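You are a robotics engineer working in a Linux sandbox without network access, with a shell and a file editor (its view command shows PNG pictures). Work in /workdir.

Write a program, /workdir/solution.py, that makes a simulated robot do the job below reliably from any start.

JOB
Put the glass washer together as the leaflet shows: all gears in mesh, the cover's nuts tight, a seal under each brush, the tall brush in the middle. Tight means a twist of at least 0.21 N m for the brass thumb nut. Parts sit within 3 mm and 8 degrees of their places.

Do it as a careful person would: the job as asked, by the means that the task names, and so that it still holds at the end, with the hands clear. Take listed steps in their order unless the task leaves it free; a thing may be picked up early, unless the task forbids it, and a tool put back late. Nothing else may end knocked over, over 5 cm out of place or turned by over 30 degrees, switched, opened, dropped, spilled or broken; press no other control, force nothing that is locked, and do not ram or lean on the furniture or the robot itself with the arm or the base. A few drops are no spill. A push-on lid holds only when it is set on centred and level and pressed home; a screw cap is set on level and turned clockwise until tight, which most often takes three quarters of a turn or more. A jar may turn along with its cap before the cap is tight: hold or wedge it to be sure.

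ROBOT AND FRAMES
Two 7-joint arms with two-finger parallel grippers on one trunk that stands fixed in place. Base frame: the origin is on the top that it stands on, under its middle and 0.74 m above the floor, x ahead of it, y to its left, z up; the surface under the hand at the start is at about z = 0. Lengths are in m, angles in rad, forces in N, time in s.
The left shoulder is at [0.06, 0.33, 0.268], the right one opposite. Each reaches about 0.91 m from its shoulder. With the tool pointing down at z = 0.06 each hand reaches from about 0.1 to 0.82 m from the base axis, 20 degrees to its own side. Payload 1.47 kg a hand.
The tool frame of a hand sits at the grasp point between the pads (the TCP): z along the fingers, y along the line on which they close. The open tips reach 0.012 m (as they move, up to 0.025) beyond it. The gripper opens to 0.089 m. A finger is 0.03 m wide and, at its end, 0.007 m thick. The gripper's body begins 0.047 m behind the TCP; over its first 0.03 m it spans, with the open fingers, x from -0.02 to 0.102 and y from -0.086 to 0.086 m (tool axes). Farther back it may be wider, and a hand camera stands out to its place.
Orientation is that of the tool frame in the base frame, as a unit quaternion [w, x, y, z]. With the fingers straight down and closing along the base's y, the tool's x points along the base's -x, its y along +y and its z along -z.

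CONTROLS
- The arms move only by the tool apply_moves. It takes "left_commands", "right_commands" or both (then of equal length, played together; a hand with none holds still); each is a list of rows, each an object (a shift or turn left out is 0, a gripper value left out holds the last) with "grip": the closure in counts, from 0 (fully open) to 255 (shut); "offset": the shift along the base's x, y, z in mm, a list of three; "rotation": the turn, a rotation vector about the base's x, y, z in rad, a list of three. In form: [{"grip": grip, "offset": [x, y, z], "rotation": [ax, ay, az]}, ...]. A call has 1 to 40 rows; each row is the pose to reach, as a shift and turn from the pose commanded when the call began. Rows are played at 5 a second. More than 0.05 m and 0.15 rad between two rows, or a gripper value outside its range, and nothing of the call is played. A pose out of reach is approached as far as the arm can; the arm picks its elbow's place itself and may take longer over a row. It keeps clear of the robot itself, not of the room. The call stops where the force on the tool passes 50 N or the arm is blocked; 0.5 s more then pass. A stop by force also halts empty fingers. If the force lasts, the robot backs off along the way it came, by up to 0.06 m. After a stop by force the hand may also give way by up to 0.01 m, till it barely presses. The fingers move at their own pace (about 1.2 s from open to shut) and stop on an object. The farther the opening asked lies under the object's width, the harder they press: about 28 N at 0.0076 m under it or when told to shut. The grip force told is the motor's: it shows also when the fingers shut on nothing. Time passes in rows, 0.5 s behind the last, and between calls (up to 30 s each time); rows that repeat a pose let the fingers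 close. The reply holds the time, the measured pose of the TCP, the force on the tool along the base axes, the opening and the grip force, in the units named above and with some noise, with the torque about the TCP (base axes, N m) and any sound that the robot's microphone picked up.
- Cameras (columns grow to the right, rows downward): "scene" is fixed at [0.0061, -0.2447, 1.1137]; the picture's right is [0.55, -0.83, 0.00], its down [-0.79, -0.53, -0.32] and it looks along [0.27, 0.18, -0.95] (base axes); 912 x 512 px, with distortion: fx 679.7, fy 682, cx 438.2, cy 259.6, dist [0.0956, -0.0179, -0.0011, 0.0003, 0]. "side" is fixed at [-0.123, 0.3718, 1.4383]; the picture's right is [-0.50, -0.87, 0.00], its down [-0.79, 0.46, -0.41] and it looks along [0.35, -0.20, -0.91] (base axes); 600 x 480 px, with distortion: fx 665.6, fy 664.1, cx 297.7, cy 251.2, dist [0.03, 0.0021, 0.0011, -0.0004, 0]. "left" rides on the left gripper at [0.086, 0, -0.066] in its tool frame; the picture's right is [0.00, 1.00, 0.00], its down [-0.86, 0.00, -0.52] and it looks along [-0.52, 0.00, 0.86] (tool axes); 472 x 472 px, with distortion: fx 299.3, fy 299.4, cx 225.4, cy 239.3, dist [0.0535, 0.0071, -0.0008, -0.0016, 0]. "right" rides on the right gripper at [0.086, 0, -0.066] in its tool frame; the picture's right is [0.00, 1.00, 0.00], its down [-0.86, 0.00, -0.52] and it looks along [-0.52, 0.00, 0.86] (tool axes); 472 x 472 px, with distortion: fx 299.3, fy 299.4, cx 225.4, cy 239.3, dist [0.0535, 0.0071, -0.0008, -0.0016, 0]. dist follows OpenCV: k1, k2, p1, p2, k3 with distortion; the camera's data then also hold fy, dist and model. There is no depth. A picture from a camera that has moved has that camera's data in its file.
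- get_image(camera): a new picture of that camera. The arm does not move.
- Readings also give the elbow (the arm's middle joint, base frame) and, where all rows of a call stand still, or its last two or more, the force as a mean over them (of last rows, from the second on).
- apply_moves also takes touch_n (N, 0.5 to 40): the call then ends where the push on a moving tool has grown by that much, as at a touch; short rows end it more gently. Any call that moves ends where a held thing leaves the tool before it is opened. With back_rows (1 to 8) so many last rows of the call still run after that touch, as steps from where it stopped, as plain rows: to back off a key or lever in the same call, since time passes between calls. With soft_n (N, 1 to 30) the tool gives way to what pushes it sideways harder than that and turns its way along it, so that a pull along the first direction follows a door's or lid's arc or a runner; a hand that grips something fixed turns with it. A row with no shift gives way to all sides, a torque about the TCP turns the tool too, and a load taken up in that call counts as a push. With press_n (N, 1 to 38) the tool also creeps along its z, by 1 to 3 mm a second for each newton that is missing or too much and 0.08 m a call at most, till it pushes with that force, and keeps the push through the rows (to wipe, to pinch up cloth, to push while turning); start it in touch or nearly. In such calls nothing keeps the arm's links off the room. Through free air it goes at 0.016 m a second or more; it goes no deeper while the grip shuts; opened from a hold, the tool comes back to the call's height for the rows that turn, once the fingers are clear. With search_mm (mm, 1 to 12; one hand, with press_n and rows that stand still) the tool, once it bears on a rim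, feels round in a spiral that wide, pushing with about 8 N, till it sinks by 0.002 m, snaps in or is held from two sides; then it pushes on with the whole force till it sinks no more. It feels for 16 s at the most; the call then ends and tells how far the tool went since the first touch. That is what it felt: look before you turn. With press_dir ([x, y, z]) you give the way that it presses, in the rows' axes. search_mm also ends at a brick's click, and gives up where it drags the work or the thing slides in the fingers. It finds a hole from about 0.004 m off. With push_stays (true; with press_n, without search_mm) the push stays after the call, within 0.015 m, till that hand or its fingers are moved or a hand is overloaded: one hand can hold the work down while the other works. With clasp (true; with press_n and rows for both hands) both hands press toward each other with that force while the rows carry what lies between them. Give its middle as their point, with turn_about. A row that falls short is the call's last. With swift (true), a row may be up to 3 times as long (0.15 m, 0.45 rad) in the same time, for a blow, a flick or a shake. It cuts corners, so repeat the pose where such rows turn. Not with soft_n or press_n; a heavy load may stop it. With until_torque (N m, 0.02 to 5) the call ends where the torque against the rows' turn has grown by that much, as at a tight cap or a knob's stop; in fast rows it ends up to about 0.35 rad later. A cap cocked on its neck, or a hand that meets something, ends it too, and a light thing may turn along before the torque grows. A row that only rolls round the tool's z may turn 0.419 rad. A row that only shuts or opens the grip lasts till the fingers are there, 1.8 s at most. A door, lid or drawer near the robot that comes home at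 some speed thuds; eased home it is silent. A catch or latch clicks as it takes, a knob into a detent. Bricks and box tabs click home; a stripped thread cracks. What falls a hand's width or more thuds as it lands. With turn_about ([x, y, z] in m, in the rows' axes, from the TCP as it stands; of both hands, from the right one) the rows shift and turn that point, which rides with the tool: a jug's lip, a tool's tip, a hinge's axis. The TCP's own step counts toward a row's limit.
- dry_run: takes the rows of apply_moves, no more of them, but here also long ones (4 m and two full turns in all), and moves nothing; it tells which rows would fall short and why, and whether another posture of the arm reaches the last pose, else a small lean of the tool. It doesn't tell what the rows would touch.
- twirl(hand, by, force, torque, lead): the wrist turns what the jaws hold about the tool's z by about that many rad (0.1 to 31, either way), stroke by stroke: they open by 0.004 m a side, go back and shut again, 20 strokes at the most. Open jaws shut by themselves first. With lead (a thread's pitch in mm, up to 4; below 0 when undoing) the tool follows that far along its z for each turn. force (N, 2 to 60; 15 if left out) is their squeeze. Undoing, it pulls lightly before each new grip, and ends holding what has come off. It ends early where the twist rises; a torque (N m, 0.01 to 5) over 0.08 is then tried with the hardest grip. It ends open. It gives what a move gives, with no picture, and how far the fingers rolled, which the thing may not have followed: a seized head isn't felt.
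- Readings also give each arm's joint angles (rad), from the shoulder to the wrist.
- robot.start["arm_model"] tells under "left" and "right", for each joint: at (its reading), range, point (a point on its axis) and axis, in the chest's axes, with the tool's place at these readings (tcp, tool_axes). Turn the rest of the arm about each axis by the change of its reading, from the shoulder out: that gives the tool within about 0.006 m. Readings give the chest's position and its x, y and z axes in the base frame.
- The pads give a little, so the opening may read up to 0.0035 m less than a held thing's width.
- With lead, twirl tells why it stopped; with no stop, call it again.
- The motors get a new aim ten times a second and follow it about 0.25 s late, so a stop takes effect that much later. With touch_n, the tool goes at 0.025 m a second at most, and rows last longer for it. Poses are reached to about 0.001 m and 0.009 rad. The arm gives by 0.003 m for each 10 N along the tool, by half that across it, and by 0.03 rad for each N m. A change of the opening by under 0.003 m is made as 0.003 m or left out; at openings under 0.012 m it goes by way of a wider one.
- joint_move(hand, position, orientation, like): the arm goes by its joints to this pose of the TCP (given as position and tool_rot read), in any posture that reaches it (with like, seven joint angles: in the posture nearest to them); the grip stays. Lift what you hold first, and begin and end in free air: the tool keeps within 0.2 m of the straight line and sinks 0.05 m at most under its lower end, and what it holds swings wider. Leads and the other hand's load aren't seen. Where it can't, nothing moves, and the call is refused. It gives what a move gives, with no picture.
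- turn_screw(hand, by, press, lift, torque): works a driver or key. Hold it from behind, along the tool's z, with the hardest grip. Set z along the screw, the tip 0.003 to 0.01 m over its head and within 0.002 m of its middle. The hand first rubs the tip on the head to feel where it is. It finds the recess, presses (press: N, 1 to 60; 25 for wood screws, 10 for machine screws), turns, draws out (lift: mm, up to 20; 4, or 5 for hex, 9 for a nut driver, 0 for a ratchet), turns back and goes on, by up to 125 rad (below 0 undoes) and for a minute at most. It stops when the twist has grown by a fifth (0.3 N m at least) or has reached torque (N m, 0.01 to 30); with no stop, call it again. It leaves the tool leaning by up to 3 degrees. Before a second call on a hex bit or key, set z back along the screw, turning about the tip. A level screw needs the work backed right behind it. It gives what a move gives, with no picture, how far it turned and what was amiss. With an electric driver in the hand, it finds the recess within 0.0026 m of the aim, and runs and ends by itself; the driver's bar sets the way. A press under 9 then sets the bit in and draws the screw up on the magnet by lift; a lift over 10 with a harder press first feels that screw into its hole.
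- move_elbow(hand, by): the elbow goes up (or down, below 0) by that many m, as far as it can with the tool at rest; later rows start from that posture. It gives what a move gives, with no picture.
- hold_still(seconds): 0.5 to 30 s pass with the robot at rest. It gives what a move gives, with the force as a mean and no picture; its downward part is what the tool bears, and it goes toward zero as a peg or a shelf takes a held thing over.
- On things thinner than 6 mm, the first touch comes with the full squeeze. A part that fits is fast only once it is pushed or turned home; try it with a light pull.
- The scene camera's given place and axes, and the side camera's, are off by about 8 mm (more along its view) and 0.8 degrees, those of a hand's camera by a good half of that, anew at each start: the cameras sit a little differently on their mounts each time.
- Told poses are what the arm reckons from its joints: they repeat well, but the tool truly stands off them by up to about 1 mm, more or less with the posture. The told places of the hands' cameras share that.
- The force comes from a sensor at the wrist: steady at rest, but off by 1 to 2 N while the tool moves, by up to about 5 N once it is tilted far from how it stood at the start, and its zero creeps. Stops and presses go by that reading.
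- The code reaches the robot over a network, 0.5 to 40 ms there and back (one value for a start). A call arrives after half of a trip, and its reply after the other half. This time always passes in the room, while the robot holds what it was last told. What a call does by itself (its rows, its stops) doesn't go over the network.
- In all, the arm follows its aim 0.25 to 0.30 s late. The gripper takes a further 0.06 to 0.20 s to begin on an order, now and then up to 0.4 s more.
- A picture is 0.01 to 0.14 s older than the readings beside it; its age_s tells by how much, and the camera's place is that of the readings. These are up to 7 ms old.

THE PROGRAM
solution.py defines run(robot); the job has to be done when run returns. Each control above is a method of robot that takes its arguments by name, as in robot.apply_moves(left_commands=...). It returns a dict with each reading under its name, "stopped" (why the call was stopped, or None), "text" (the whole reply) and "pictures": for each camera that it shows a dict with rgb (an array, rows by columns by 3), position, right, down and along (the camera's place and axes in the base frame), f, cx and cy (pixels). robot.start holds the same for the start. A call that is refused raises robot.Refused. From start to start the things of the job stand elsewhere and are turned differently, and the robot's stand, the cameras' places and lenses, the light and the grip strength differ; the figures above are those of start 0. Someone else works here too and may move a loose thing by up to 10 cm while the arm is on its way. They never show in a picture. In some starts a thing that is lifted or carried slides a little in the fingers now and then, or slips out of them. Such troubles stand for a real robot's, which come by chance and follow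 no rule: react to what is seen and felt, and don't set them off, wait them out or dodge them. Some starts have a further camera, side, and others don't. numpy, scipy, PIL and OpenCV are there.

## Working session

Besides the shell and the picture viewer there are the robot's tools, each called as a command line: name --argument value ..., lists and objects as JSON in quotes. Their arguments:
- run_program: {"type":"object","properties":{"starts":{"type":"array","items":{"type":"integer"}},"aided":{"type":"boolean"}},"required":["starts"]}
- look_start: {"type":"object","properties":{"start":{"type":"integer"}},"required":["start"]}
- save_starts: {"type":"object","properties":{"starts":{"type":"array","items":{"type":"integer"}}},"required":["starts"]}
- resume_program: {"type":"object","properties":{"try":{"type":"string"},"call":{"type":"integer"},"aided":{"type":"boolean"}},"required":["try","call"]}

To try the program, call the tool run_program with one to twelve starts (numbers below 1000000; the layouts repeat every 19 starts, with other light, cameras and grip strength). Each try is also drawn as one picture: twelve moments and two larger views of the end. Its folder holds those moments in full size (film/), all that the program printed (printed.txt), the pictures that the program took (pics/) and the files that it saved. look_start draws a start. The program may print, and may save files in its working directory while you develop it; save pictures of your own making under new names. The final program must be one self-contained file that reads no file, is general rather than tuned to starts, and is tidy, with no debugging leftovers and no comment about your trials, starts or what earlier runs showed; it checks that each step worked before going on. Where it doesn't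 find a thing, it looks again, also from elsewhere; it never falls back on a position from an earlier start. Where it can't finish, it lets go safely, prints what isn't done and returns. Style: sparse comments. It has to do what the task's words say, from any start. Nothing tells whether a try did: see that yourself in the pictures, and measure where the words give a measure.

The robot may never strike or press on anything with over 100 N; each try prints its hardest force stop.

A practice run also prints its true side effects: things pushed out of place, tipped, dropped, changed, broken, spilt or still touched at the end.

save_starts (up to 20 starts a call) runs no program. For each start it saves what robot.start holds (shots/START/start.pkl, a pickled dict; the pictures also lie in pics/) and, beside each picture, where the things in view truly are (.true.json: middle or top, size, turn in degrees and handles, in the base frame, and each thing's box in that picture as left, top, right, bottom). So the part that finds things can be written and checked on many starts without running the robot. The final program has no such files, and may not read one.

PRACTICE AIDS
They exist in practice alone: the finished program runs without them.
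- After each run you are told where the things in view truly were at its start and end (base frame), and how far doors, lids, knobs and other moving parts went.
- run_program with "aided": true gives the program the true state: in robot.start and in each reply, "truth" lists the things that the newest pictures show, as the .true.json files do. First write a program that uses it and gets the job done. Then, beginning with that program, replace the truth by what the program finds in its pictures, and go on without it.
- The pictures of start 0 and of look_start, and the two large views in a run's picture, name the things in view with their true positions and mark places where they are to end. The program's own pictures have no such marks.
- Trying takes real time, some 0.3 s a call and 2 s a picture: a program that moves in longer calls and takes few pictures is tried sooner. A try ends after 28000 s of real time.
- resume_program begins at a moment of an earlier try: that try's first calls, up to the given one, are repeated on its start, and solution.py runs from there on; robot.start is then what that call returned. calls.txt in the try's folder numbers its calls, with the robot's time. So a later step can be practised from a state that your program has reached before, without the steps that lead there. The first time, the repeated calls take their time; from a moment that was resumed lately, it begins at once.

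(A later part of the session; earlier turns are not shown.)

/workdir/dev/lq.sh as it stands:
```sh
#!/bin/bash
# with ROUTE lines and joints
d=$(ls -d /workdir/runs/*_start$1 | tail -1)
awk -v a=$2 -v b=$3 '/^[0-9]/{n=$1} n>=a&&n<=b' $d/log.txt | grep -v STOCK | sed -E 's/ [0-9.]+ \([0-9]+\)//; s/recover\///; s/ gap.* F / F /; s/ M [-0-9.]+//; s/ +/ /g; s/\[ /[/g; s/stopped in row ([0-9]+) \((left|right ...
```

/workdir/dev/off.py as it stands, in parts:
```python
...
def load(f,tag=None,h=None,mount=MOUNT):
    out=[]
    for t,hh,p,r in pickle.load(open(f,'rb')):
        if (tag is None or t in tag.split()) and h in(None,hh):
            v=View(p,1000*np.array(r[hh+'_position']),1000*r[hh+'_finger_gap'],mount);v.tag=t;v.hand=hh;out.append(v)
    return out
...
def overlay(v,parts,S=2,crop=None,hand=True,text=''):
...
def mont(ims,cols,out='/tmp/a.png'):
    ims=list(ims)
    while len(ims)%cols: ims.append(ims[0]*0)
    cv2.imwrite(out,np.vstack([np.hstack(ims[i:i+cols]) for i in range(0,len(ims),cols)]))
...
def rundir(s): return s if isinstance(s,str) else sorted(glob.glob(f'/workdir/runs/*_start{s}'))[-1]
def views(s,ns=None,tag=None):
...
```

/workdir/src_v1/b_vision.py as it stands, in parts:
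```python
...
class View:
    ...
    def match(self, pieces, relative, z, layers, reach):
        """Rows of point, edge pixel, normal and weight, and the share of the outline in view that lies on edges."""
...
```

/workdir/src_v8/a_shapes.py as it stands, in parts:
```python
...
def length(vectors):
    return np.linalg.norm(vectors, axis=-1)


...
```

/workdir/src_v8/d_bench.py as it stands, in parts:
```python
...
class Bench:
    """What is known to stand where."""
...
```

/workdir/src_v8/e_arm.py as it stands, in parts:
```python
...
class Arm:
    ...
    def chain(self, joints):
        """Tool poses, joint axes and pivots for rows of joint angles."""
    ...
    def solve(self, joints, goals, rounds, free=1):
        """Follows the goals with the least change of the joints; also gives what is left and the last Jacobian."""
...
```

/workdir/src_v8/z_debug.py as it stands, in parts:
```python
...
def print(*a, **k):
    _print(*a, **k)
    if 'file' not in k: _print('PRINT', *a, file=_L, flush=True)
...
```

```bash
cd /workdir/dev; cat > t9.py <<'E'
import re
class R:
    def __init__(s,n): s.start=pickle.load(open(f'/workdir/shots/{n}/start.pkl','rb'))
A={h[0]:Arm(R(0),h,Bench()) for h in('left','right')}
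rows=[]
for f in sorted(glob.glob('/workdir/runs/0[12]*/log.txt')):
    run=f.split('/')[3]
    if int(run[:3])<19: continue
    calls={}
    for l in open(f.replace('log.txt','calls.txt')):
        w=l.split()
        if len(w)>3 and w[0].isdigit(): calls[int(w[0])]=w[3]
    last={}
    tm={}
    for l in open(f.replace('log.txt','calls.txt')):
        w=l.split()
        if len(w)>3 and w[0].isdigit(): tm[w[1]]=w[3]
    for l in open(f):
        m=re.match(r'(\d+) ([\d.]+) \(\d+\) ([lr]) (\S*) \[([^\]]*)\] h(\S+) .* q \[([^\]]*)\]',l)
        if not m: continue
        q=np.array(m[7].split(),float);h=m[3]
        if h in last and tm.get(m[2])=='apply_moves':
            rows.append((run,int(m[1]),h,m[4],last[h],q,np.array(m[5].split(),float),m[6]))
        last[h]=q
print(len(rows))
out=[]
for h in 'lr':
    R_=[r for r in rows if r[2]==h];a=A[h]
    q0=np.array([r[4] for r in R_]);q1=np.array([r[5] for r in R_])
    T0=a.chain(q0)[0];T1=a.chain(q1)[0]
    q=q0.copy()
    for s in np.linspace(0,1,6)[1:]:
        G=T0.copy();G[:,:3,3]=T0[:,:3,3]*(1-s)+T1[:,:3,3]*s
        rv=Rotation.from_matrix(T1[:,:3,:3]@T0[:,:3,:3].transpose(0,2,1)).as_rotvec()
        G[:,:3,:3]=Rotation.from_rotvec(rv*s).as_matrix()@T0[:,:3,:3]
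        q=a.solve(q,G,3)[0]
    d=length(a.chain(q)[2][:,3]-a.chain(q1)[2][:,3])
    for r,dd in zip(R_,d): out.append((*r,dd))
pickle.dump(out,open('/tmp/flip.pkl','wb'))
for r in out:
    if r[-1]>45 and 'roll' not in r[3]: print(r[0],r[1],r[2],r[3][-22:],r[4][:6],'->',r[5][:4],r[6].round(),r[7],round(r[-1]))
E
./py < t9.py | sed -E 's/ +/ /g; s/\[ /[/g' | head -70
```

```text
38997
019_start66 614 l fit/put_on/take/lower [-0.86 -1.39 0.74 2.92 0.73 1.56] -> [-0.61 -1.19 0.71 3.04] [255. 327. 122.] 30.2/-0.1 82
020_start57 196 l take/lower [-0.32 -1.33 0.72 2.91 0.7 1.5 ] -> [-0.17 -1.19 0.76 3.02] [235. 233. 122.] -0.2/0.1 46
020_start57 250 l [-0.47 -0.8 -0.03 2.76 -0.01 1.45] -> [0.17 -1.84 -0.67 3.16] [220. 417. 149.] 30.0/13.6 233
022_start76 560 l ut_on/fetch/take/lower [-0.33 -1.32 0.72 2.91 0.7 1.5 ] -> [-0.17 -1.19 0.76 3.02] [235. 233. 121.] 0.2/0.0 46
024_start114 575 l ut_on/fetch/take/lower [-0.33 -1.32 0.72 2.91 0.7 1.5 ] -> [-0.17 -1.18 0.77 3.02] [236. 232. 121.] 0.0/0.0 46
025_start18 758 l let_go/set_down/travel [0.1 -0.81 -0.1 2.99 1.24 0.02] -> [-0.31 -0.5 0.18 2.9 ] [430. 385. 162.] 174.0/-55.0 264
027_start127 625 l ut_on/fetch/take/lower [-1.92 -1.33 0.73 2.91 0.7 1.51] -> [-1.74 -1.19 0.75 3.02] [154. 506. 122.] 89.9/0.0 53
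027_start133 614 l ut_on/fetch/take/lower [-0.32 -1.33 0.72 2.92 0.7 1.5 ] -> [-0.17 -1.19 0.76 3.02] [235. 233. 121.] -0.1/0.0 45
028_start213 898 l let_go/set_down/travel [-0.57 -0.76 0.42 2.86 -1.91 -0.45] -> [0.46 -0.38 -0.35 2.9 ] [392. 256. 106.] 176.3/-45.2 186
028_start218 332 l recover/rescue/let_go [1.16 1.1 0.04 1. -0.21 1.98] -> [1.67 1.29 -1.26 0.9 ] [284. -82. 156.] -79.8/-55.1 111
019_start57 147 r fit/put_on/take/lower [-0.24 -1.26 0.88 2.91 0.84 1.42] -> [0.14 -0.79 0.69 3.05] [233. -194. 81.] -1.5/-0.1 148
019_start61 139 r fit/put_on/take/lower [-0.42 -1.12 0.79 2.92 0.73 1.28] -> [-0.18 -0.78 0.72 3.04] [269. -252. 80.] -0.7/0.0 80
020_start52 241 r [0.73 -0.48 0.41 2.7 0.24 0.91] -> [1.9 -0.6 -0.75 2.69] [192. -48. 149.] 60.1/0.6 176
020_start57 236 r [0.45 -0.51 0.02 2.75 0.01 0.9 ] -> [0.9 -0.98 -0.93 3.15] [324. -197. 125.] 28.6/32.2 138
020_start66 225 r [0.67 -0.51 0.28 2.74 0.17 0.91] -> [1.8 -0.74 -0.85 2.73] [236. -86. 148.] 60.8/1.8 201
020_start67 229 r [0.68 -0.53 0.02 2.76 0.02 0.91] -> [1.45 -0.81 -0.74 2.84] [284. -133. 149.] 29.6/9.6 162
020_start68 229 r take/lower [-0.16 -1.19 0.84 2.92 0.79 1.35] -> [0.16 -0.79 0.7 3.05] [232. -191. 80.] 1.5/0.0 116
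020_start68 232 r [0.14 -1. 0.55 2.93 0.49 1.18] -> [1.2 -1.28 -0.39 3.13] [242. -180. 157.] -0.5/21.0 272
021_start70 55 r t_on/fetch/take/travel [-0.54 -1.17 0.76 2.92 0.71 1.34] -> [-0.22 -0.75 0.64 3.07] [272. -279. 75.] -20.3/-0.2 104
021_start70 192 r it/put_on/insert/lower [-0.45 0.26 1.89 2.19 -0.28 1.05] -> [-1.66 0.05 3.03 2.23] [148. 100. 182.] 99.2/0.0 57
021_start74 150 r ut_on/fetch/take/lower [-0.14 -1.13 0.79 2.92 0.73 1.29] -> [0.11 -0.78 0.71 3.04] [239. -198. 80.] -0.3/0.0 85
021_start77 131 r ut_on/fetch/take/lower [-0.19 -1.25 0.86 2.92 0.82 1.4 ] -> [0.21 -0.79 0.66 3.06] [228. -191. 80.] 6.0/-0.0 145
021_start80 132 r ut_on/fetch/take/lower [-0.39 -1.1 0.76 2.93 0.7 1.26] -> [-0.17 -0.78 0.71 3.05] [268. -252. 80.] -30.9/0.1 70
021_start86 55 r t_on/fetch/take/travel [-0.8 -1.19 0.79 2.91 0.74 1.36] -> [-0.4 -0.73 0.58 3.07] [279. -326. 74.] -24.2/-0.2 130
021_start87 125 r /let_go/set_down/lower [-0.71 -1.19 0.76 3.03 0.72 1.27] -> [-0.39 -0.9 0.5 3.12] [258. -341. 85.] -28.4/-0.2 99
021_start87 179 r ut_on/fetch/take/lower [-0.12 -1.14 0.8 2.92 0.74 1.3 ] -> [0.16 -0.78 0.69 3.05] [233. -191. 80.] 1.1/-0.0 95
022_start106 163 r ut_on/fetch/take/lower [-0.22 -1.25 0.88 2.91 0.83 1.4 ] -> [0.17 -0.78 0.69 3.05] [232. -190. 80.] 1.5/-0.0 145
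022_start76 154 r ut_on/fetch/take/lower [-0.22 -1.24 0.87 2.91 0.82 1.39] -> [0.15 -0.78 0.69 3.05] [234. -194. 80.] -1.5/0.0 141
022_start96 133 r ut_on/fetch/take/lower [-0.19 -1.25 0.86 2.92 0.82 1.4 ] -> [0.21 -0.79 0.66 3.06] [228. -191. 80.] 5.8/0.1 145
023_start0 151 r ut_on/fetch/take/lower [-0.24 -1.26 0.88 2.91 0.84 1.42] -> [0.14 -0.79 0.7 3.05] [234. -195. 80.] -1.5/-0.1 148
023_start11 118 r ut_on/fetch/take/lower [-0.11 -1.14 0.79 2.92 0.74 1.3 ] -> [0.17 -0.77 0.68 3.05] [232. -191. 80.] 1.4/-0.1 94
023_start4 132 r ut_on/fetch/take/lower [-0.39 -1.1 0.77 2.92 0.7 1.26] -> [-0.18 -0.78 0.71 3.04] [269. -252. 80.] -30.6/0.0 70
024_start112 153 r ut_on/fetch/take/lower [-0.14 -1.12 0.78 2.92 0.73 1.29] -> [0.1 -0.78 0.72 3.04] [239. -198. 80.] -0.1/-0.1 80
024_start114 193 r ut_on/fetch/take/lower [-0.24 -1.26 0.88 2.91 0.83 1.41] -> [0.15 -0.79 0.69 3.05] [234. -194. 80.] -1.4/0.0 148
024_start115 133 r ut_on/fetch/take/lower [-0.19 -1.25 0.86 2.92 0.82 1.4 ] -> [0.21 -0.79 0.66 3.06] [228. -191. 80.] 5.7/0.1 145
024_start116 158 r ut_on/fetch/take/lower [-0.12 -1.08 0.78 2.91 0.71 1.25] -> [0.05 -0.78 0.78 3.02] [242. -193. 80.] 3.3/-0.0 58
024_start118 178 r ut_on/fetch/take/lower [-0.39 -1.1 0.76 2.93 0.7 1.26] -> [-0.17 -0.79 0.7 3.05] [268. -254. 80.] -30.3/0.1 70
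025_start0 339 r ut_on/fetch/take/lower [-0.24 -1.27 0.88 2.91 0.84 1.42] -> [0.14 -0.79 0.7 3.05] [234. -194. 80.] -1.7/0.1 148
025_start1 110 r ut_on/fetch/take/lower [-0.19 -1.25 0.86 2.92 0.82 1.4 ] -> [0.2 -0.79 0.67 3.06] [229. -191. 80.] 5.7/0.1 144
025_start17 59 r t/put_on/insert/travel [-0.19 -0.6 -0.01 2.81 -0.01 0.93] -> [0.63 0.1 0.88 2.24] [210. -4. 161.] -42.5/42.6 255
025_start17 272 r ut_on/fetch/take/lower [-0.15 -1.13 0.8 2.92 0.74 1.29] -> [0.09 -0.79 0.72 3.04] [239. -198. 80.] -0.6/0.0 84
025_start2 59 r t/put_on/insert/travel [-0.15 -0.55 -0. 2.78 -0. 0.92] -> [1.17 -1.13 -1.31 2.81] [420. -212. 191.] 58.6/43.6 164
025_start2 167 r ut_on/fetch/take/lower [-0.12 -1.08 0.78 2.91 0.71 1.25] -> [0.06 -0.77 0.76 3.02] [242. -192. 80.] 3.2/-0.1 63
025_start2 589 r let_go/set_down/travel [0.97 1.14 0.08 0.33 -0.01 1.62] -> [0.99 0.92 0.02 0.72] [442. 269. 222.] 39.2/4.8 103
025_start4 129 r ut_on/fetch/take/lower [-0.39 -1.09 0.76 2.92 0.7 1.26] -> [-0.18 -0.78 0.7 3.04] [269. -252. 80.] -30.7/-0.3 69
025_start8 215 r t/put_on/insert/travel [0.03 -0.08 0.02 2.24 0. 0.98] -> [1.53 -0.46 -0.35 2.79] [194. 62. 200.] 83.6/32.3 46
025_start9 98 r t_on/fetch/take/travel [-0.52 -1.03 0.81 2.92 0.73 1.18] -> [-0.34 -0.71 0.75 3.02] [285. -276. 74.] -46.8/-0.1 63
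025_start9 700 r ver/rescue/take/travel [-0.87 -0.99 0.43 2.34 0.12 2.22] -> [-0.32 -0.91 0.2 2.75] [153. -323. 217.] -6.9/-31.1 136
026_start0 174 r ut_on/fetch/take/lower [-0.24 -1.26 0.88 2.91 0.84 1.41] -> [0.14 -0.79 0.69 3.05] [234. -195. 80.] -1.4/-0.1 146
026_start14 296 r let_go/set_down/travel [-0.48 -1.52 0.59 2.92 0.8 1.78] -> [0.26 -1.26 0.1 3. ] [220. -227. 190.] 86.6/10.8 247
026_start14 299 r let_go/set_down/travel [-0.61 -1.3 0.37 2.48 0.57 1.97] -> [0.23 -1.11 0.08 2.54] [215. -220. 329.] 89.0/10.5 229
026_start14 301 r let_go/set_down/travel [-0.48 -1.53 0.61 2.91 0.8 1.78] -> [0.23 -1.24 0.15 2.98] [218. -225. 189.] 87.9/9.7 236
026_start14 304 r let_go/set_down/travel [-0.6 -1.22 0.35 2.35 0.53 2.01] -> [0.24 -1.05 0.08 2.4 ] [214. -218. 368.] 89.4/9.7 216
026_start14 307 r let_go/set_down/travel [-0.49 -1.54 0.62 2.9 0.8 1.79] -> [0.24 -1.24 0.17 2.98] [215. -220. 189.] 89.4/9.8 237
026_start17 151 r ut_on/fetch/take/lower [-0.16 -1.15 0.8 2.92 0.74 1.3 ] -> [0.09 -0.78 0.72 3.04] [240. -198. 80.] 0.0/-0.2 89
026_start2 140 r ut_on/fetch/take/lower [-0.12 -1.09 0.78 2.91 0.71 1.25] -> [0.07 -0.78 0.76 3.02] [241. -193. 80.] 2.9/0.0 63
026_start2 278 r ut_on/fetch/take/lower [-0.6 -1.25 0.87 2.91 0.83 1.41] -> [-0.21 -0.79 0.69 3.05] [271. -265. 80.] -32.3/-0.3 146
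026_start4 113 r ut_on/fetch/take/lower [-0.39 -1.1 0.76 2.92 0.7 1.26] -> [-0.18 -0.78 0.7 3.04] [269. -252. 80.] -30.6/-0.1 69
026_start5 771 r let_go/set_down/travel [-0.82 -1.1 0.71 2.85 0.64 1.34] -> [-0.59 -0.69 0.74 3.03] [290. -338. 70.] -23.0/-0.2 74
026_start5 847 r t_on/fetch/take/travel [-0.84 -1.1 0.78 2.88 0.71 1.29] -> [-0.6 -0.7 0.75 3.03] [290. -338. 71.] -53.3/-0.1 81
026_start5 874 r let_go/set_down/travel [-0.85 -1.13 0.73 2.84 0.67 1.36] -> [-0.6 -0.69 0.76 3.03] [290. -338. 70.] -23.4/0.0 85
026_start5 1053 r t_on/fetch/take/travel [-0.86 -1.11 0.87 2.92 0.8 1.26] -> [-0.51 -0.66 0.63 3.04] [290. -338. 72.] -53.1/-0.3 122
026_start5 1081 r let_go/set_down/travel [-0.85 -1.12 0.73 2.84 0.66 1.36] -> [-0.6 -0.69 0.74 3.02] [290. -338. 71.] -53.2/-0.3 84
026_start8 269 r let_go/set_down/travel [-0.45 -1.03 0.83 2.94 0.69 1.11] -> [-0.28 -0.71 0.78 3.02] [292. -274. 76.] 123.2/-4.9 61
026_start9 594 r let_go/set_down/travel [-0.42 -0.98 0.78 2.91 0.69 1.15] -> [-0.23 -0.66 0.72 3.02] [284. -256. 70.] -29.3/-0.0 59
026_start9 631 r let_go/set_down/travel [-0.42 -0.97 0.78 2.91 0.69 1.15] -> [-0.24 -0.65 0.72 3.01] [284. -257. 70.] -29.3/-0.1 58
026_start9 644 r t_on/fetch/take/travel [-0.42 -0.98 0.79 2.91 0.7 1.15] -> [-0.24 -0.66 0.72 3.02] [284. -257. 71.] -29.0/0.0 59
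026_start9 668 r let_go/set_down/travel [-0.41 -0.97 0.78 2.92 0.69 1.15] -> [-0.24 -0.65 0.72 3.01] [284. -256. 70.] -28.9/-0.3 57
026_start9 681 r t_on/fetch/take/travel [-0.42 -0.98 0.78 2.92 0.7 1.15] -> [-0.24 -0.66 0.72 3.01] [284. -257. 72.] -29.1/-0.2 59
```

```bash
cd /workdir/dev; ./py <<'E' | sed -E 's/ +/ /g; s/\[ /[/g'
out=pickle.load(open('/tmp/flip.pkl','rb'))
import collections
# swivelled & elbow back
sel=[r for r in out if abs(r[4][2])>.28 and r[4][1]<-.85]
print(len(sel))
B=collections.defaultdict(list)
for r in sel:
    flip=abs(r[5][2])<abs(r[4][2])*.45 and r[-1]>100
    B[(r[2],int(np.sign(r[4][2])),round(r[4][6]*2)/2)].append(flip)
for k in sorted(B): print(k,sum(B[k]),len(B[k]))
seen=set()
for r in sel:
    if abs(r[4][6])>1.3 and (r[0],r[1]//12) not in seen:
        seen.add((r[0],r[1]//12));print(r[0],r[1],r[2],r[3][-18:],r[4],'->',r[5][:4],r[6].round(),r[7],round(r[-1]))
E
```

```text
995
('l', -1, 0.0) 0 107
('l', -1, 0.5) 0 55
('l', -1, 1.0) 0 5
('l', 1, -1.0) 0 26
('l', 1, -0.5) 0 68
('l', 1, 0.0) 0 146
('r', -1, -1.0) 0 13
('r', -1, -0.5) 0 5
('r', -1, 0.0) 0 22
('r', -1, 0.5) 0 45
('r', -1, 1.0) 0 6
('r', -1, 1.5) 0 7
('r', -1, 2.5) 0 2
('r', 1, -2.5) 4 12
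('r', 1, -2.0) 6 9
('r', 1, -1.5) 0 6
('r', 1, -1.0) 0 19
('r', 1, -0.5) 0 62
('r', 1, 0.0) 0 296
('r', 1, 0.5) 0 58
('r', 1, 2.0) 0 3
('r', 1, 2.5) 0 5
('r', 1, 3.0) 0 18
019_start68 60 r ecover/let_go/rise [-0.77 -1.24 0.58 2.85 0.66 1.27 -1.33] -> [-0.78 -1.23 0.54 2.82] [314. -348. 231.] 38.9/9.4 2
019_start68 75 r ecover/let_go/rise [-0.78 -1.24 0.58 2.86 0.66 1.27 -1.33] -> [-0.78 -1.23 0.54 2.82] [314. -348. 232.] 38.6/9.5 4
019_start68 85 r _clear/let_go/rise [-0.77 -1.24 0.58 2.86 0.66 1.27 -1.33] -> [-0.78 -1.23 0.54 2.82] [314. -348. 231.] 38.6/9.2 4
020_start68 233 r let_go/grip [1.2 -1.28 -0.39 3.13 -0.74 1.11 1.35] -> [1.2 -1.28 -0.39 3.13] [243. -180. 156.] -0.5/21.0 1
021_start72 68 r /fetch/take/travel [-1.6 -0.89 0.49 2.9 0.33 1.36 2.8 ] -> [-1.6 -0.88 0.5 2.89] [137. -482. 143.] 117.3/15.2 1
021_start72 72 r n/fetch/take/lower [-1.59 -0.87 0.5 2.9 0.33 1.33 2.8 ] -> [-1.59 -0.7 0.6 3. ] [138. -482. 78.] 117.8/15.2 0
022_start110 208 r /fetch/take/travel [-1.59 -0.89 0.49 2.9 0.33 1.36 2.8 ] -> [-1.59 -0.89 0.49 2.9 ] [136. -482. 143.] 117.5/15.0 0
022_start110 217 r t_on/insert/travel [-1.58 -0.89 0.48 2.88 0.31 1.37 2.81] -> [-1.62 -0.95 0.39 2.68] [137. -482. 230.] 117.5/15.0 2
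023_start1 322 r fetch/take/travel [0.03 -0.93 0.73 2.92 0.64 1.11 1.77] -> [0.09 -0.68 0.81 3. ] [238. -174. 71.] -90.0/0.1 21
026_start14 296 r go/set_down/travel [-0.48 -1.52 0.59 2.92 0.8 1.78 -1.89] -> [0.26 -1.26 0.1 3. ] [220. -227. 190.] 86.6/10.8 247
026_start14 301 r go/set_down/travel [-0.48 -1.53 0.61 2.91 0.8 1.78 -1.89] -> [0.23 -1.24 0.15 2.98] [218. -225. 189.] 87.9/9.7 236
026_start5 744 r /fetch/take/travel [0.67 -1.03 -0.7 2.9 -0.63 1.22 1.43] -> [0.67 -0.79 -0.92 3.01] [290. -337. 71.] -53.0/0.1 0
026_start5 950 r /fetch/take/travel [0.67 -1.03 -0.7 2.9 -0.63 1.23 1.43] -> [0.66 -0.79 -0.9 3.01] [289. -338. 72.] -53.2/-0.1 4
026_start5 977 r go/set_down/travel [0.68 -1.05 -0.66 2.85 -0.58 1.28 1.43] -> [0.67 -0.79 -0.92 3.01] [290. -337. 70.] -53.2/-0.1 0
026_start8 269 r go/set_down/travel [-0.45 -1.03 0.83 2.94 0.69 1.11 -2.41] -> [-0.28 -0.71 0.78 3.02] [292. -274. 76.] 123.2/-4.9 61
027_start129 101 r /fetch/take/travel [-1.6 -0.89 0.49 2.88 0.32 1.38 2.79] -> [-1.6 -0.88 0.49 2.89] [136. -483. 143.] 117.8/15.2 1
027_start129 108 r t_on/insert/travel [-1.59 -0.89 0.48 2.88 0.31 1.37 2.81] -> [-1.63 -0.95 0.39 2.68] [137. -482. 231.] 117.1/15.0 3
028_start200 700 r go/set_down/travel [-0.66 -1.03 0.74 2.93 0.9 1.56 -2.62] -> [-0.41 -0.71 0.66 3.02] [231. -228. 76.] 119.3/24.4 79
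028_start202 1077 r rescue/take/travel [-0.64 -0.9 0.55 2.9 0.8 1.45 -2.15] -> [-0.64 -0.71 0.69 2.98] [259. -250. 85.] 90.6/24.9 1
028_start203 384 r go/set_down/travel [-0.25 -1.33 0.71 2.94 0.73 1.52 -2.24] -> [-0.2 -1.27 0.68 3.05] [227. -252. 129.] 122.8/1.0 25
028_start203 398 r go/set_down/travel [0.05 -1.29 0.37 2.77 0.39 1.67 -2.02] -> [0.3 -1.32 0.35 2.92] [166. -210. 199.] 127.4/2.6 56
028_start205 144 r /fetch/take/travel [-1.59 -0.89 0.49 2.9 0.33 1.35 2.79] -> [-1.59 -0.89 0.49 2.9 ] [137. -482. 142.] 117.4/15.0 1
028_start205 272 r /fetch/take/travel [-1.8 -0.92 0.57 2.84 0.15 1.59 2.51] -> [-1.79 -0.87 0.61 2.89] [74. -451. 144.] 126.3/29.9 1
028_start207 410 r go/set_down/travel [0.55 -1.05 -0.76 2.93 -0.75 1.27 2.5 ] -> [0.55 -0.94 -0.89 3. ] [272. -385. 88.] -119.6/4.6 1
028_start213 1108 r rescue/take/travel [0.46 -1. 0.59 2.62 -0.17 1.89 1.91] -> [0.46 -1. 0.6 2.62] [163. -276. 290.] -73.8/44.3 1
```

```bash
cd /workdir; awk '/^[0-9]/{n=$1} /STOCK/{s=""; for(i=1;i<=NF;i++) if($i ~ /^sh|^ta/) s=s" "$i; if(s!=p) print n, s; p=s}' runs/028_start205/log.txt; W=170 dev/lq.sh 205 524 534 | grep -v FALLEN
```

```text
47  ta(430,-368,5) sh(201,322,5) sh(417,-168,5) sh(193,230,5) sh(165,419,5)
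620  ta(430,-368,5) sh(201,322,5) sh(417,-168,5) sh(193,230,5)
524 l survey/overview [290.2 452.7 275.2] h-0.1/0.1 F [0.5 -0.2 -0.5] q [-0.48 -0.77 -0.01 2.54 -0. 1.37 -0.49] st 0 
 RESCUE PLAN left 79.8 (-125, 9, -169)
 RESCUE PLAN left 29.7 (115, -19, 0)
 ROUTE hazard 6.4 stops 2
526 l rescue/take/travel [157.3 33.3 247.4] h0.5/-19.0 F [0.5 0. -0.4] q [1.02 -0.39 0.03 2.36 0.28 1.4 0.99] st 0 
527 l rescue/take/travel [157.4 33.4 247.3] h0.5/-19.0 F [0.5 -0.1 -0.4] q [1.02 -0.39 0.03 2.36 0.28 1.4 0.99] st 0 
528 l rescue/take/settle [157.7 32.9 242.4] h0.5/-19.0 F [0.3 -0.2 -0.6] q [1.02 -0.39 0.03 2.37 0.28 1.38 0.99] st 0 
529 l rescue/take/settle [158.4 34.1 242.3] h0.5/-19.0 F [0.5 -0.4 -0.7] q [1.02 -0.39 0.03 2.37 0.28 1.38 0.98] st 0 
530 l rescue/take/lower [157.7 34.2 124.4] h0.5/-19.0 F [0.4 -0.2 -0.8] q [1.01 -0.22 0.07 2.58 0.33 1.01 0.89] st 0 
531 l rescue/take/lift/grip [157.6 34.3 124.3] h0.5/-19.0 F [0.4 -0.4 -0.6] q [1.01 -0.22 0.07 2.58 0.33 1.01 0.89] st 0 
PRINT 5 the fingers missed the gear
532 l let_go/grip [157.6 34.3 124.3] h0.5/-19.0 F [0.3 -0.2 -0.8] q [1.01 -0.22 0.07 2.58 0.33 1.01 0.89] st 0 
533 l let_go [158. 34.7 209.7] h0.6/-18.9 F [0.6 -0.2 -0.8] q [0.99 -0.36 0.07 2.44 0.29 1.29 0.95] st 0 
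 PLAN left cover [360.31 308.94 5. ] 0.1 0
 ROUTE hazard 4.6 stops 2
534 l fit/put_on/fetch/take/travel [360.3 308.7 108.7] h-4.8/-0.2 F [0.8 -0.5 -0.3] q [0.07 -0.38 -0.01 2.79 0. 0.73 -0.02] st 0 
```

```bash
cd /workdir; cat src/c_find.py
```

```text
# ---------------------------------------------------------------- finding parts

CELL = 2
GRID = np.stack(np.meshgrid(np.arange(-100, 700, CELL), np.arange(-800, 800, CELL), [0.0]), -1)[:, :, 0]
HUES = {SEAL: (-20, 10), PINION: (10, 29), NUT: (29, 62), TALL_BRUSH: (-155, -115), 'tray': (125, 175)}


def colour_mask(view, kind):
    rgb = cv2.GaussianBlur(view.rgb, (0, 0), .8)
    grey = rgb.mean(2)
    plain = (grey > 70) & (grey < 235) & (np.ptp(rgb, axis=2) < .35 * grey) & (rgb[..., 1] < 1.07 * grey)
    white = np.median(np.vstack([rgb[plain], (150, 140, 130)]), 0)
    hue, saturation, value = cv2.split(cv2.cvtColor((rgb / white).astype(np.float32), cv2.COLOR_RGB2HSV))
    if kind is SHORT_BRUSH:
        return value < .42
    low, high = HUES[kind]
    vivid = {TALL_BRUSH: .6, 'tray': .22}.get(kind, .36)
    return (wrap(hue) > low) & (wrap(hue) < high) & (saturation > vivid) & (value > .2)


def top_view(views, images, layers, z, step=1):
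    """The images blended on a level plane, leaving out what known things hide; NaN where unseen."""
    points = (GRID[::step, ::step] + z * UP).reshape(-1, 3)
    total = weights = 0
    for view, image, levels in zip(views, images, layers):
        pixels = view.project(points).astype(np.float32).reshape(len(GRID) // step, -1, 2)
        distance = length(points - view.camera[:3, 3]).reshape(pixels.shape[:2])
        free = (cv2.dilate(levels, np.ones((5, 5))) < z).astype(np.uint8)
        weight = cv2.remap(free, pixels, None, cv2.INTER_NEAREST) * (distance < 620) / distance ** 3
        total = total + weight * cv2.remap(image.astype(np.float32), pixels, None, cv2.INTER_LINEAR)
        weights = weights + weight
    return total / np.where(weights > 0, weights, np.nan)


def ring_mean(image, inner, outer, waves=0):
    """For each cell, the mean over a ring round it, or the strength and phase of a wave along that ring."""
    side = np.arange(-(outer // CELL), outer // CELL + 1) * CELL
    offsets = side + 1j * side[:, None]
    ring = (abs(offsets) >= inner) & (abs(offsets) <= outer)
    kernel = ring * np.exp(1j * waves * np.angle(offsets)) / ring.sum()
    image = np.nan_to_num(image)
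    return cv2.filter2D(image, -1, kernel.real) + (1j * cv2.filter2D(image, -1, kernel.imag) if waves else 0)


def grain(image):
    """The edges in an image, as complex numbers up to 1 at twice the angle of their normals."""
    down, across = np.gradient(cv2.GaussianBlur(image, (5, 5), 1))
    slope = np.nan_to_num(across + 1j * down)
    return slope ** 2 / (abs(slope) ** 2 + .03)


def peaks(score, least, spacing, most=10):
    score = np.nan_to_num(score)
    for _ in range(most):
        cell = np.unravel_index(score.argmax(), score.shape)
        if score[cell] < least:
            return
        yield cell
        cv2.circle(score, (int(cell[1]), int(cell[0])), spacing // CELL, 0, -1)


def spot_coloured(kind, views, layers, z):
    seen = top_view(views, [colour_mask(view, kind) for view in views], layers, z + 8)
    radius = int(kind.radius) + 2
    score = ring_mean(seen, 0, radius) - 2 * ring_mean(seen, radius + 5, radius + 10)
    return [upright(*GRID[cell]) for cell in peaks(score, .27, 24)]


def spot_gears(kind, views, layers, z):
    grey = top_view(views, [view.channels['glint'] for view in views], layers, z + 9)
    seen = np.isfinite(grey) * 1.0
    detail = np.tanh((grey - ring_mean(grey, 0, 8) / (ring_mean(seen, 0, 8) + 1e-6)) / 5)
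    wave = ring_mean(detail, 24, 31, 12)
    return [upright(*GRID[cell], np.angle(wave[cell], deg=True) / 12 + flip)
            for cell in peaks(abs(wave), .17, 50) for flip in (0, 15)]


def spot_brushes(kind, views, layers, z):
    masks = [colour_mask(view, kind) for view in views]
    slices = [top_view(views, masks, layers, z + h) for h in np.linspace(15, kind.height - 30, 4)]
    cap = top_view(views, [view.channels['glint'] for view in views], layers, z + kind.height)
    body = np.mean([ring_mean(cut, 13, 21) - .5 * ring_mean(cut, 32, 42) for cut in slices], 0)
    score = body + np.clip(ring_mean(cap, 0, 8) - ring_mean(cap, 13, 19), -50, 50) / 250
    return [upright(*GRID[cell]) for cell in peaks(score * (body > .35), .55, 44)]


def spot_plates(kind, views, layers, z):
    """Looks for the rectangle that base and cover share."""
    corners = kind.pieces[0].points
    grey = top_view(views, [view.rgb[..., 0] ** .5 for view in views], layers, z + corners[:, 2].max(), 2)
    spectrum = np.fft.fft2(grain(grey))
    (w, h, _), run = corners.max(0), np.linspace(-1, 1, 50)
    outline = np.r_[w + 1j * h * run, -w + 1j * h * run, w * run + 1j * h, w * run - 1j * h] / (2 * CELL)
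    found = []
    for yaw in np.arange(0, 180, 2.5):
        spin, template = np.exp(1j * np.radians(yaw)), np.zeros(grey.shape, complex)
        cells = np.round(outline * spin)
        np.add.at(template, (cells.imag.astype(int), cells.real.astype(int)), np.repeat([1, -1], 100) * spin ** 2 / 200)
        score = np.fft.ifft2(spectrum * np.fft.fft2(template).conj()).real
        found += [(score[cell], upright(*GRID[::2, ::2][cell], yaw)) for cell in peaks(score, .3, 10, 4)]
    poses = []
    for _, pose in sorted(found, key=lambda item: -item[0]):
        if all(apart(pose, other) > 12 for other in poses):
            poses.append(pose)
    return poses[:8]


SPOTTERS = {BASE: spot_plates, COVER: spot_plates, GEAR: spot_gears, TALL_BRUSH: spot_brushes, SHORT_BRUSH: spot_brushes}


def find_trays(views):
    green = top_view(views, [colour_mask(view, 'tray') for view in views], [view.layers([]) for view in views], 10)
    mask = cv2.morphologyEx((green > .4).astype(np.uint8), cv2.MORPH_CLOSE, np.ones((25, 25)))
    outlines = cv2.findContours(mask, cv2.RETR_EXTERNAL, cv2.CHAIN_APPROX_SIMPLE)[0]
    return [(upright(*GRID[0, 0, :2] + CELL * np.array(centre), 0, yaw), np.array(size) * CELL / 2)
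            for centre, size, yaw in map(cv2.minAreaRect, outlines) if min(size) * CELL > 150]


def best_match(matches):
    return max(matches, key=lambda match: match[1], default=(None, 0))


def sighting(part, views, layers, others, slack):
    """Measures a part in the views that show it best; gives its pose, how well it matches and how much shows."""
    points = carry(part.pose, np.vstack([piece.points for piece in part.kind.pieces[:2]]))
    shown = [(sample(levels, view.project(points), np.inf) < points[:, 2]).mean() for view, levels in zip(views, layers)]
    worth = [seen ** 3 / length(view.camera[:3, 3] - part.position) for view, seen in zip(views, shown)]
    pose, share = best_match(measure(views[k], part, others, slack)
                             for k in np.argsort(worth)[-2:] if worth[k] >= .6 * max(worth))
    return pose, share, max(shown)


def find(kind, views, others, z, support=None, least=.52):
    """The parts of a kind that stand at about a height, best first; support gives the height under a place."""
    layers = [view.layers(others) for view in views]
    scored = []
    for pose in SPOTTERS.get(kind, spot_coloured)(kind, views, layers, z):
        part = Part(kind, at_height(pose, support(pose) if support else z))
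        if abs(part.position[2] - z) < 6:
            part.pose, share, _ = sighting(part, views, layers, others, 10)
            scored.append((share, part))
    found = []
    for share, part in sorted(scored, key=lambda item: -item[0]):
        alone = all(apart(part.pose, other.pose) > .8 * (min(kind.radius, 30) + min(other.kind.radius, 25))
                    for other in found + others if abs(other.position[2] - z) < 15)
        if alone and share > max(least, {BASE: .72, COVER: .75, GEAR: .55, SEAL: .6, NUT: .6}.get(kind, 0)):
            found.append(part)
    return found


def clues(kind, view, others):
    """Where a picture shows a part's colour, or the fine detail of gear teeth, off the known things."""
    known = view.layers([part for part in others if part.kind not in (BASE, COVER)]) > -50
    if kind is GEAR:
        known |= cv2.morphologyEx(view.layers(others), cv2.MORPH_GRADIENT, np.ones((3, 3))) > 0
        grey, edges = (15 * view.rgb[..., 0] ** .5).astype(np.uint8), grain(view.rgb[..., 0] ** .5)
        means = cv2.blur(np.dstack([edges.real, edges.imag, abs(edges) + 1e-3]), (15, 15))
        mask = (cv2.absdiff(grey, cv2.medianBlur(grey, 11)) > 7) * (1 - length(means[..., :2]) / means[..., 2])
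    else:
        mask = colour_mask(view, kind)
    return mask * (cv2.blur(known * 1.0, (9, 9)) < .01)


def hub(kind):
    """The point of a part that gives it away."""
    return BOSS * UP if kind is COVER else kind.flank[0].points.mean(0)


def spot_fallen(kind, views, others, landings):
    """Points where the hub of a part may be, however it lies."""
    layers = [view.layers([part for part in others if part.kind.height > 100]) for view in views]
    images = [view.rgb[..., 0] ** .5 if kind is COVER else clues(kind, view, others) for view in views]
    heights, scores = np.arange(10, 161, 6), []
    for z in heights:
        seen = top_view(views, images, layers, z)
        if kind is COVER:
            edges = grain(seen)
            scores.append(sum(ring_mean(edges.real, *radii, 2).real + ring_mean(edges.imag, *radii, 2).imag
                              for radii in ((6, 9), (17, 20))))
        else:
            scores.append(ring_mean(seen ** 2, 0, max(kind.radius, kind.height / 3)))
    reach = length(Part(kind, frame(-hub(kind))).points).max()
    scores = scores * (heights[:, None, None] < landings + reach)
    best, score = heights[scores.argmax(0)], scores.max(0)
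    return [GRID[cell] + best[cell] * UP for cell in peaks(score, .01 + score.max() / 4, 60, 8)]


def fit_fallen(kind, point, views, layers):
    """Fits a part with its hub near a point to several views, from all attitudes; gives its pose and match."""
    around, size = point + rings((kind.radius + kind.height / 2, 0)), 10 + kind.height / 6
    worth = [(sample(levels, view.project(around), np.inf) < point[2] + 40).mean() ** 3
             / length(view.camera[:3, 3] - point) for view, levels in zip(views, layers)]
    sights = [(views[k], kind.flank, point[2] + kind.radius, layers[k])
              for k in np.argsort(worth)[-4:] if worth[k] >= .4 * sorted(worth)[-2]]

    def fitted(start):
        def pose(x):
            return nudged(start @ frame(hub(kind)), x) @ frame(-hub(kind))

        fit = Fit(sights, lambda x: [inverse(view.camera) @ pose(x) for view, *_ in sights], 6)
        fit.search((.7 * size, .7 * size, 1.4 * size, 280, 280, 280), 5).search((3, 3, 6, 120, 120, 120), 2)
        part = Part(kind, pose(fit.refine([30] * 3 + [500] * 3).x))
        return part.pose, np.mean(fit.shares()) * (part.points[:, 2].min() > -8)

    rough = [fitted(frame(point, turn(np.radians(tilt) * toward(heading))) @ upright(*-hub(kind), spin))
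             for tilt in range(0, {COVER: 31, SEAL: 91}.get(kind, 181), 30)
             for heading in np.arange(0, 360, 360 / int(11.9 * np.sin(np.radians(tilt)) + 1))
             for spin in range(0, 180 if kind is COVER else 1, 20)]
    rough = sorted(rough, key=lambda match: match[1])[-5:]
    return best_match(rough + [fitted(pose) for pose, _ in rough])


def find_fallen(kind, views, others, landings):
    layers, points = [view.layers(others) for view in views], spot_fallen(kind, views, others, landings)
    pose, share = best_match(fit_fallen(kind, point, views, layers) for point in points)
    return Part(kind, pose) if share > .6 else None


def seal_shows(view, pose):
    return sample(colour_mask(view, SEAL), view.project(carry(pose, rings((10, 9))))).mean() > .4


def find_held(view, load):
    """The pose of a part in the hand, where it may have slid or spun, and how well it matches."""
    kind = load.kind
    lever = max(length(load.position) - 15, kind.radius)
    pose, share = measure_held(view, load, 3, 0, (0, 6, 3000 / lever), (.05, 9, 3))
    spins = np.arange(0, min(kind.period / 2, 20) + 1, 200 / kind.radius)
    for slide, spin in sorted(product(np.arange(-11, kind.height - kind.hold, 7), {*spins, *-spins}), key=length):
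        if share < (.8 if slide > 0 and not spin else .66):
            other = measure_held(view, load, slide, spin, (5, 6, 8000 / lever), (3, 15, 200))
            pose, share = other if other[1] > max(share + .12, .68) else (pose, share)
    return pose, share
```

```bash
cd /workdir; ls runs/028_start205/film; W=190 dev/lq.sh 205 534 548 | grep -v FALLEN; cat dev/off.py | head -50
```

```text
00_0s.png
01_39s.png
02_103s.png
03_147s.png
04_205s.png
05_290s.png
06_450s.png
07_632s.png
08_784s.png
09_936s.png
10_1156s.png
11_1350s.png
534 l fit/put_on/fetch/take/travel [360.3 308.7 108.7] h-4.8/-0.2 F [0.8 -0.5 -0.3] q [0.07 -0.38 -0.01 2.79 0. 0.73 -0.02] st 0 
535 l fit/put_on/fetch/take/travel [360.3 308.1 79.3] h-4.8/-0.2 F [0.4 -0.3 -0.5] q [0.07 -0.29 -0. 2.82 0. 0.61 -0.01] st 0 
536 l fit/put_on/fetch/take [360.5 308.1 79.7] h-4.8/-0.1 F [0.5 -0.4 -0.3] q [0.07 -0.29 -0. 2.82 0. 0.61 -0.01] st 0 
 MEASURE 537 cover slack 6 [360.31 308.34 5. ] moved [-0. -0.6] 0.00 share 0.92
 MEASURE 537 cover slack 18 [360.3 308.34 5. ] moved [-0.01 -0.6 ] 0.00 share 0.92
538 l fit/put_on/fetch/take/settle [360.6 308.1 74.4] h-4.8/-0.2 F [0.6 -0.5 -0.6] q [0.07 -0.27 -0. 2.83 0. 0.59 -0.01] st 0 
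539 l fit/put_on/fetch/take/lower [360.5 307.7 35.7] h-4.8/-0.2 F [0.6 -0.4 0. ] q [0.08 -0.12 -0. 2.85 0. 0.42 -0.01] st 0 
540 l fit/put_on/fetch/take/lift/grip [360.3 307.8 35.6] h-4.8/-0.2 F [0.4 -0.3 0.1] q [0.07 -0.12 -0. 2.85 0. 0.41 -0.01] st 0 
541 l fit/put_on/fetch/take/lift/rise [359.8 307.9 106. ] h-4.8/-0.1 F [0.7 0.1 -2.7] q [0.07 -0.38 -0. 2.8 0. 0.72 -0.01] st 0 
 ROUTE hazard 5.2 stops 2
542 l fit/put_on/insert/travel [359.8 308.1 190.4] h-4.8/-0.2 F [1.1 -0.2 -2.9] q [0.07 -0.55 -0. 2.66 0. 1.04 -0.01] st 0 
543 l fit/put_on/insert/travel [233.9 19.3 189.2] h-86.0/-0.3 F [0.5 -0.1 -2.5] q [1.03 -0.33 0.03 2.49 0.01 0.99 -0.45] st 0 
544 l fit/put_on/insert/travel [234.1 19.6 186. ] h-86.0/-0.3 F [0.6 -0.6 -2.3] q [1.03 -0.33 0.03 2.5 0.01 0.98 -0.45] st 0 
545 l fit/put_on/insert [234. 19.6 185.7] h-86.0/-0.3 F [0.4 -0.2 -2.5] q [1.03 -0.33 0.03 2.5 0.01 0.98 -0.45] st 0 
 HELD 546 cover [0.38 -0.06 -0.54] [0. 3. 3.] share 0.89
547 l fit/put_on/insert/settle [233.4 19.7 172.3] h-86.0/-0.3 F [0.5 0. -2.7] q [1.03 -0.31 0.03 2.52 0.01 0.93 -0.45] st 0 
548 l fit/put_on/insert/lower [233.5 19.1 98.3] h-86.0/-0.2 F [0.7 -0.2 -2.3] q [1.01 -0.15 0.05 2.62 0.01 0.68 -0.45] st 0 STOP27: the force on the tool changed by as much as was asked; the
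# offline helpers: loads src into this namespace
import glob,json,pickle,sys,time
for f in sorted(glob.glob('/workdir/src/[a-y]_*.py')): exec(compile(open(f).read(),f,'exec'))
np.set_printoptions(precision=2,suppress=True,linewidth=190)
LOGS={int(f.split('start')[1].split('/')[0]):f for f in sorted(glob.glob('/workdir/runs/00[89]_start*/log.pkl'))}
def load(f,tag=None,h=None,mount=MOUNT):
    out=[]
    for t,hh,p,r in pickle.load(open(f,'rb')):
        if (tag is None or t in tag.split()) and h in(None,hh):
            v=View(p,1000*np.array(r[hh+'_position']),1000*r[hh+'_finger_gap'],mount);v.tag=t;v.hand=hh;out.append(v)
    return out
NAMES={'glass washer base':BASE,'gear cover':COVER,'orange drive pinion':PINION,'white brush gear':GEAR,'shaft seal':SEAL,'short brush':SHORT_BRUSH}
def truth(s):
    D={}
    for f in glob.glob(f'/workdir/shots/{s%19}/pics/*.true.json'):
        j=json.load(open(f)); j=j['things'] if isinstance(j,dict) else j
        for t in j:
            c=np.array(t['centre'])*1000;k=NAMES[t['name']]
            D[tuple(c.round())]=Part(k,upright(c[0],c[1],0 if k is BASE else 5*(c[2]-k.height/2>2.5),t['yaw']))
    return list(D.values())
def tw(M):
    D=inverse(MOUNT)@M;return np.r_[D[:3,3],1000*turn_between(np.eye(4),D)]
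def overlay(v,parts,S=2,crop=None,hand=True,text=''):
    im=cv2.resize(np.clip(v.rgb[:,:,::-1],0,255).astype(np.uint8),None,fx=S,fy=S,interpolation=cv2.INTER_CUBIC)
    L=v.layers(parts)
    for pcs,pose in [(p.kind.pieces,p.pose) for p in parts]+hand*[(finger_pieces(v.gap),v.tool)]:
        z=pose[2,3]
        for pc,X,p,n in v.outlines(pcs,inverse(v.camera)@pose,z,L):
            l=z+pc.level;free=(sample(L,p+2*n,np.inf)<l-.05)&(sample(L,p-1.5*n,np.inf)<l+.05)
            for q in p[free]: cv2.circle(im,tuple(int(a) for a in (q+.5)*S),int(S>3),(255,0,255) if pc.contrast else (255,255,0),-1)
    if crop is not None:
        c=v.project(np.array([crop[0]],float))[0]*S;im=cv2.getRectSubPix(im,(crop[1],)*2,tuple(float(a) for a in np.clip(c,0,472*S-1)))
    im=im[::-1,::-1].copy();cv2.putText(im,text,(4,16),0,.55,(0,255,255),2);return im
def mont(ims,cols,out='/tmp/a.png'):
    ims=list(ims)
    while len(ims)%cols: ims.append(ims[0]*0)
    cv2.imwrite(out,np.vstack([np.hstack(ims[i:i+cols]) for i in range(0,len(ims),cols)]))
def fulltruth(s):
    T=truth(s);P=[p for p in T if p.kind is PINION][0];b=[p for p in T if p.kind is SHORT_BRUSH and p.position[0]>380][0]
    a=azimuth(b.position-P.position)-azimuth([140,194.5]);u=toward(a-90)
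    return T+[Part(NUT,frame(b.position+u*d)) for d in(72,128)]+[Part(TALL_BRUSH,frame(b.position+u*200))]
try: MOUNTS=pickle.load(open('/workdir/dev/mounts.pkl','rb'))
except Exception: pass
KINDS={k.name:k for k in (BASE,PINION,GEAR,COVER,NUT,SEAL,SHORT_BRUSH,TALL_BRUSH)}
def _part(p): return p and Part(KINDS[p[0]],p[1])
def rundir(s): return s if isinstance(s,str) else sorted(glob.glob(f'/workdir/runs/*_start{s}'))[-1]
def views(s,ns=None,tag=None):
    d=rundir(s);out={}
    fs=sorted((f[:-4] for f in glob.glob(d+'/pics/*.png') if '/000_' not in f and f.endswith(('left.png','right.png'))),key=lambda f:int(f.split('/')[-1].split('_')[0]))
    R=pickle.load(open(d+'/views.pkl','rb'))
```

View /workdir/runs/028_start205/film.png

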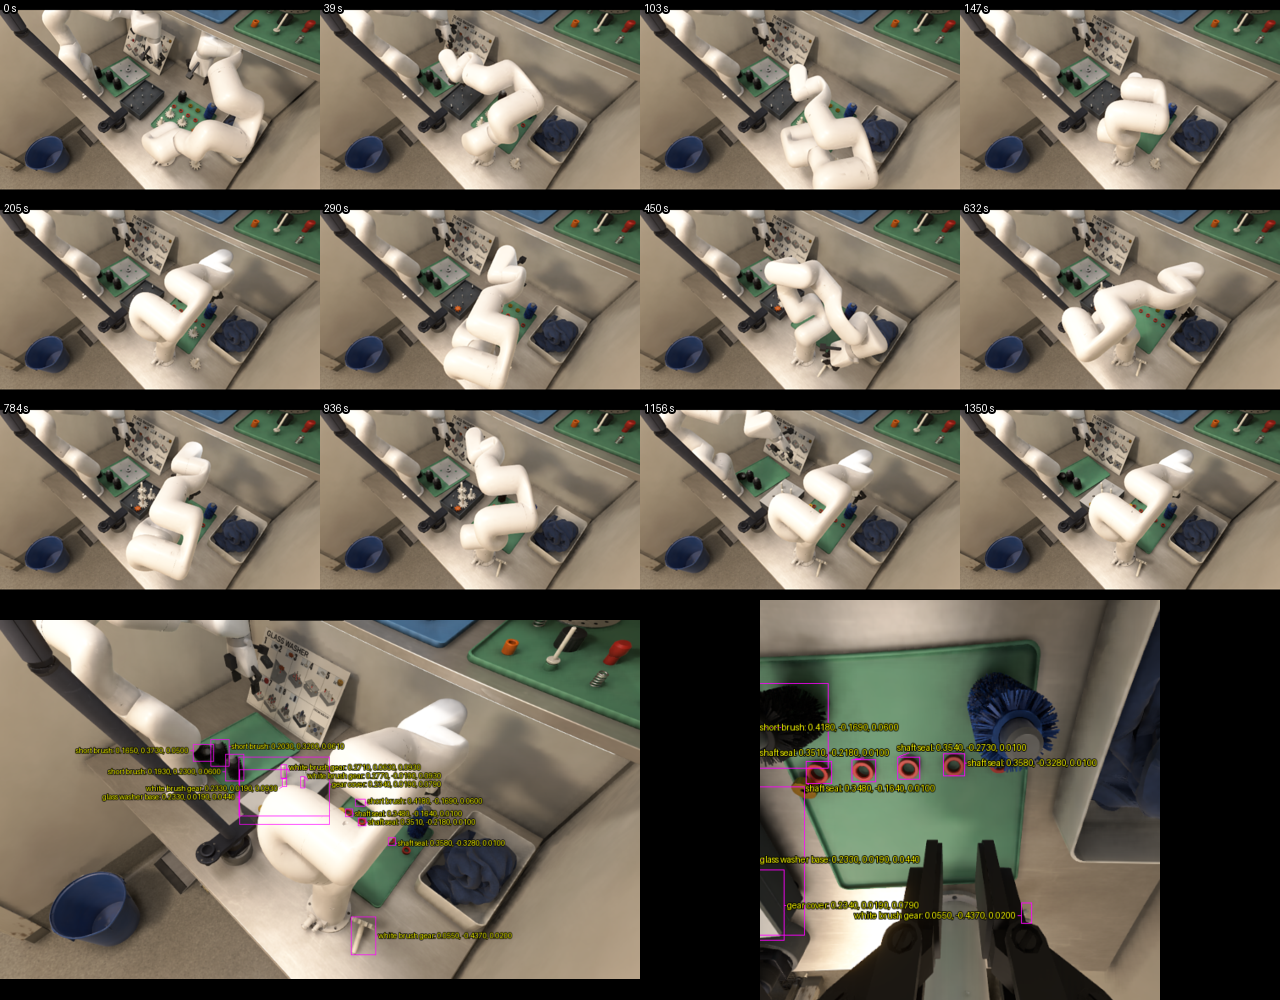

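```bash
cd /workdir/dev; ./py <<'E'
R=pickle.load(open(rundir(205)+'/views.pkl','rb'))
ns=[r['n'] for r in R if r['hand']=='left' and r['position'][1]>250 and r['position'][0]<370]
print(ns)
V=views(205,ns)
V=list(V.values()) if isinstance(V,dict) else V
mont([overlay(v,[],S=1,crop=((175,390,50),240),hand=False,text=str(n)) for v,n in zip(V,ns)],5)
E
```

```text
[7, 324, 327, 333, 336, 386, 392, 395, 401, 448, 454, 457, 463, 510, 516, 519, 525, 537, 612, 615, 621, 624]
```

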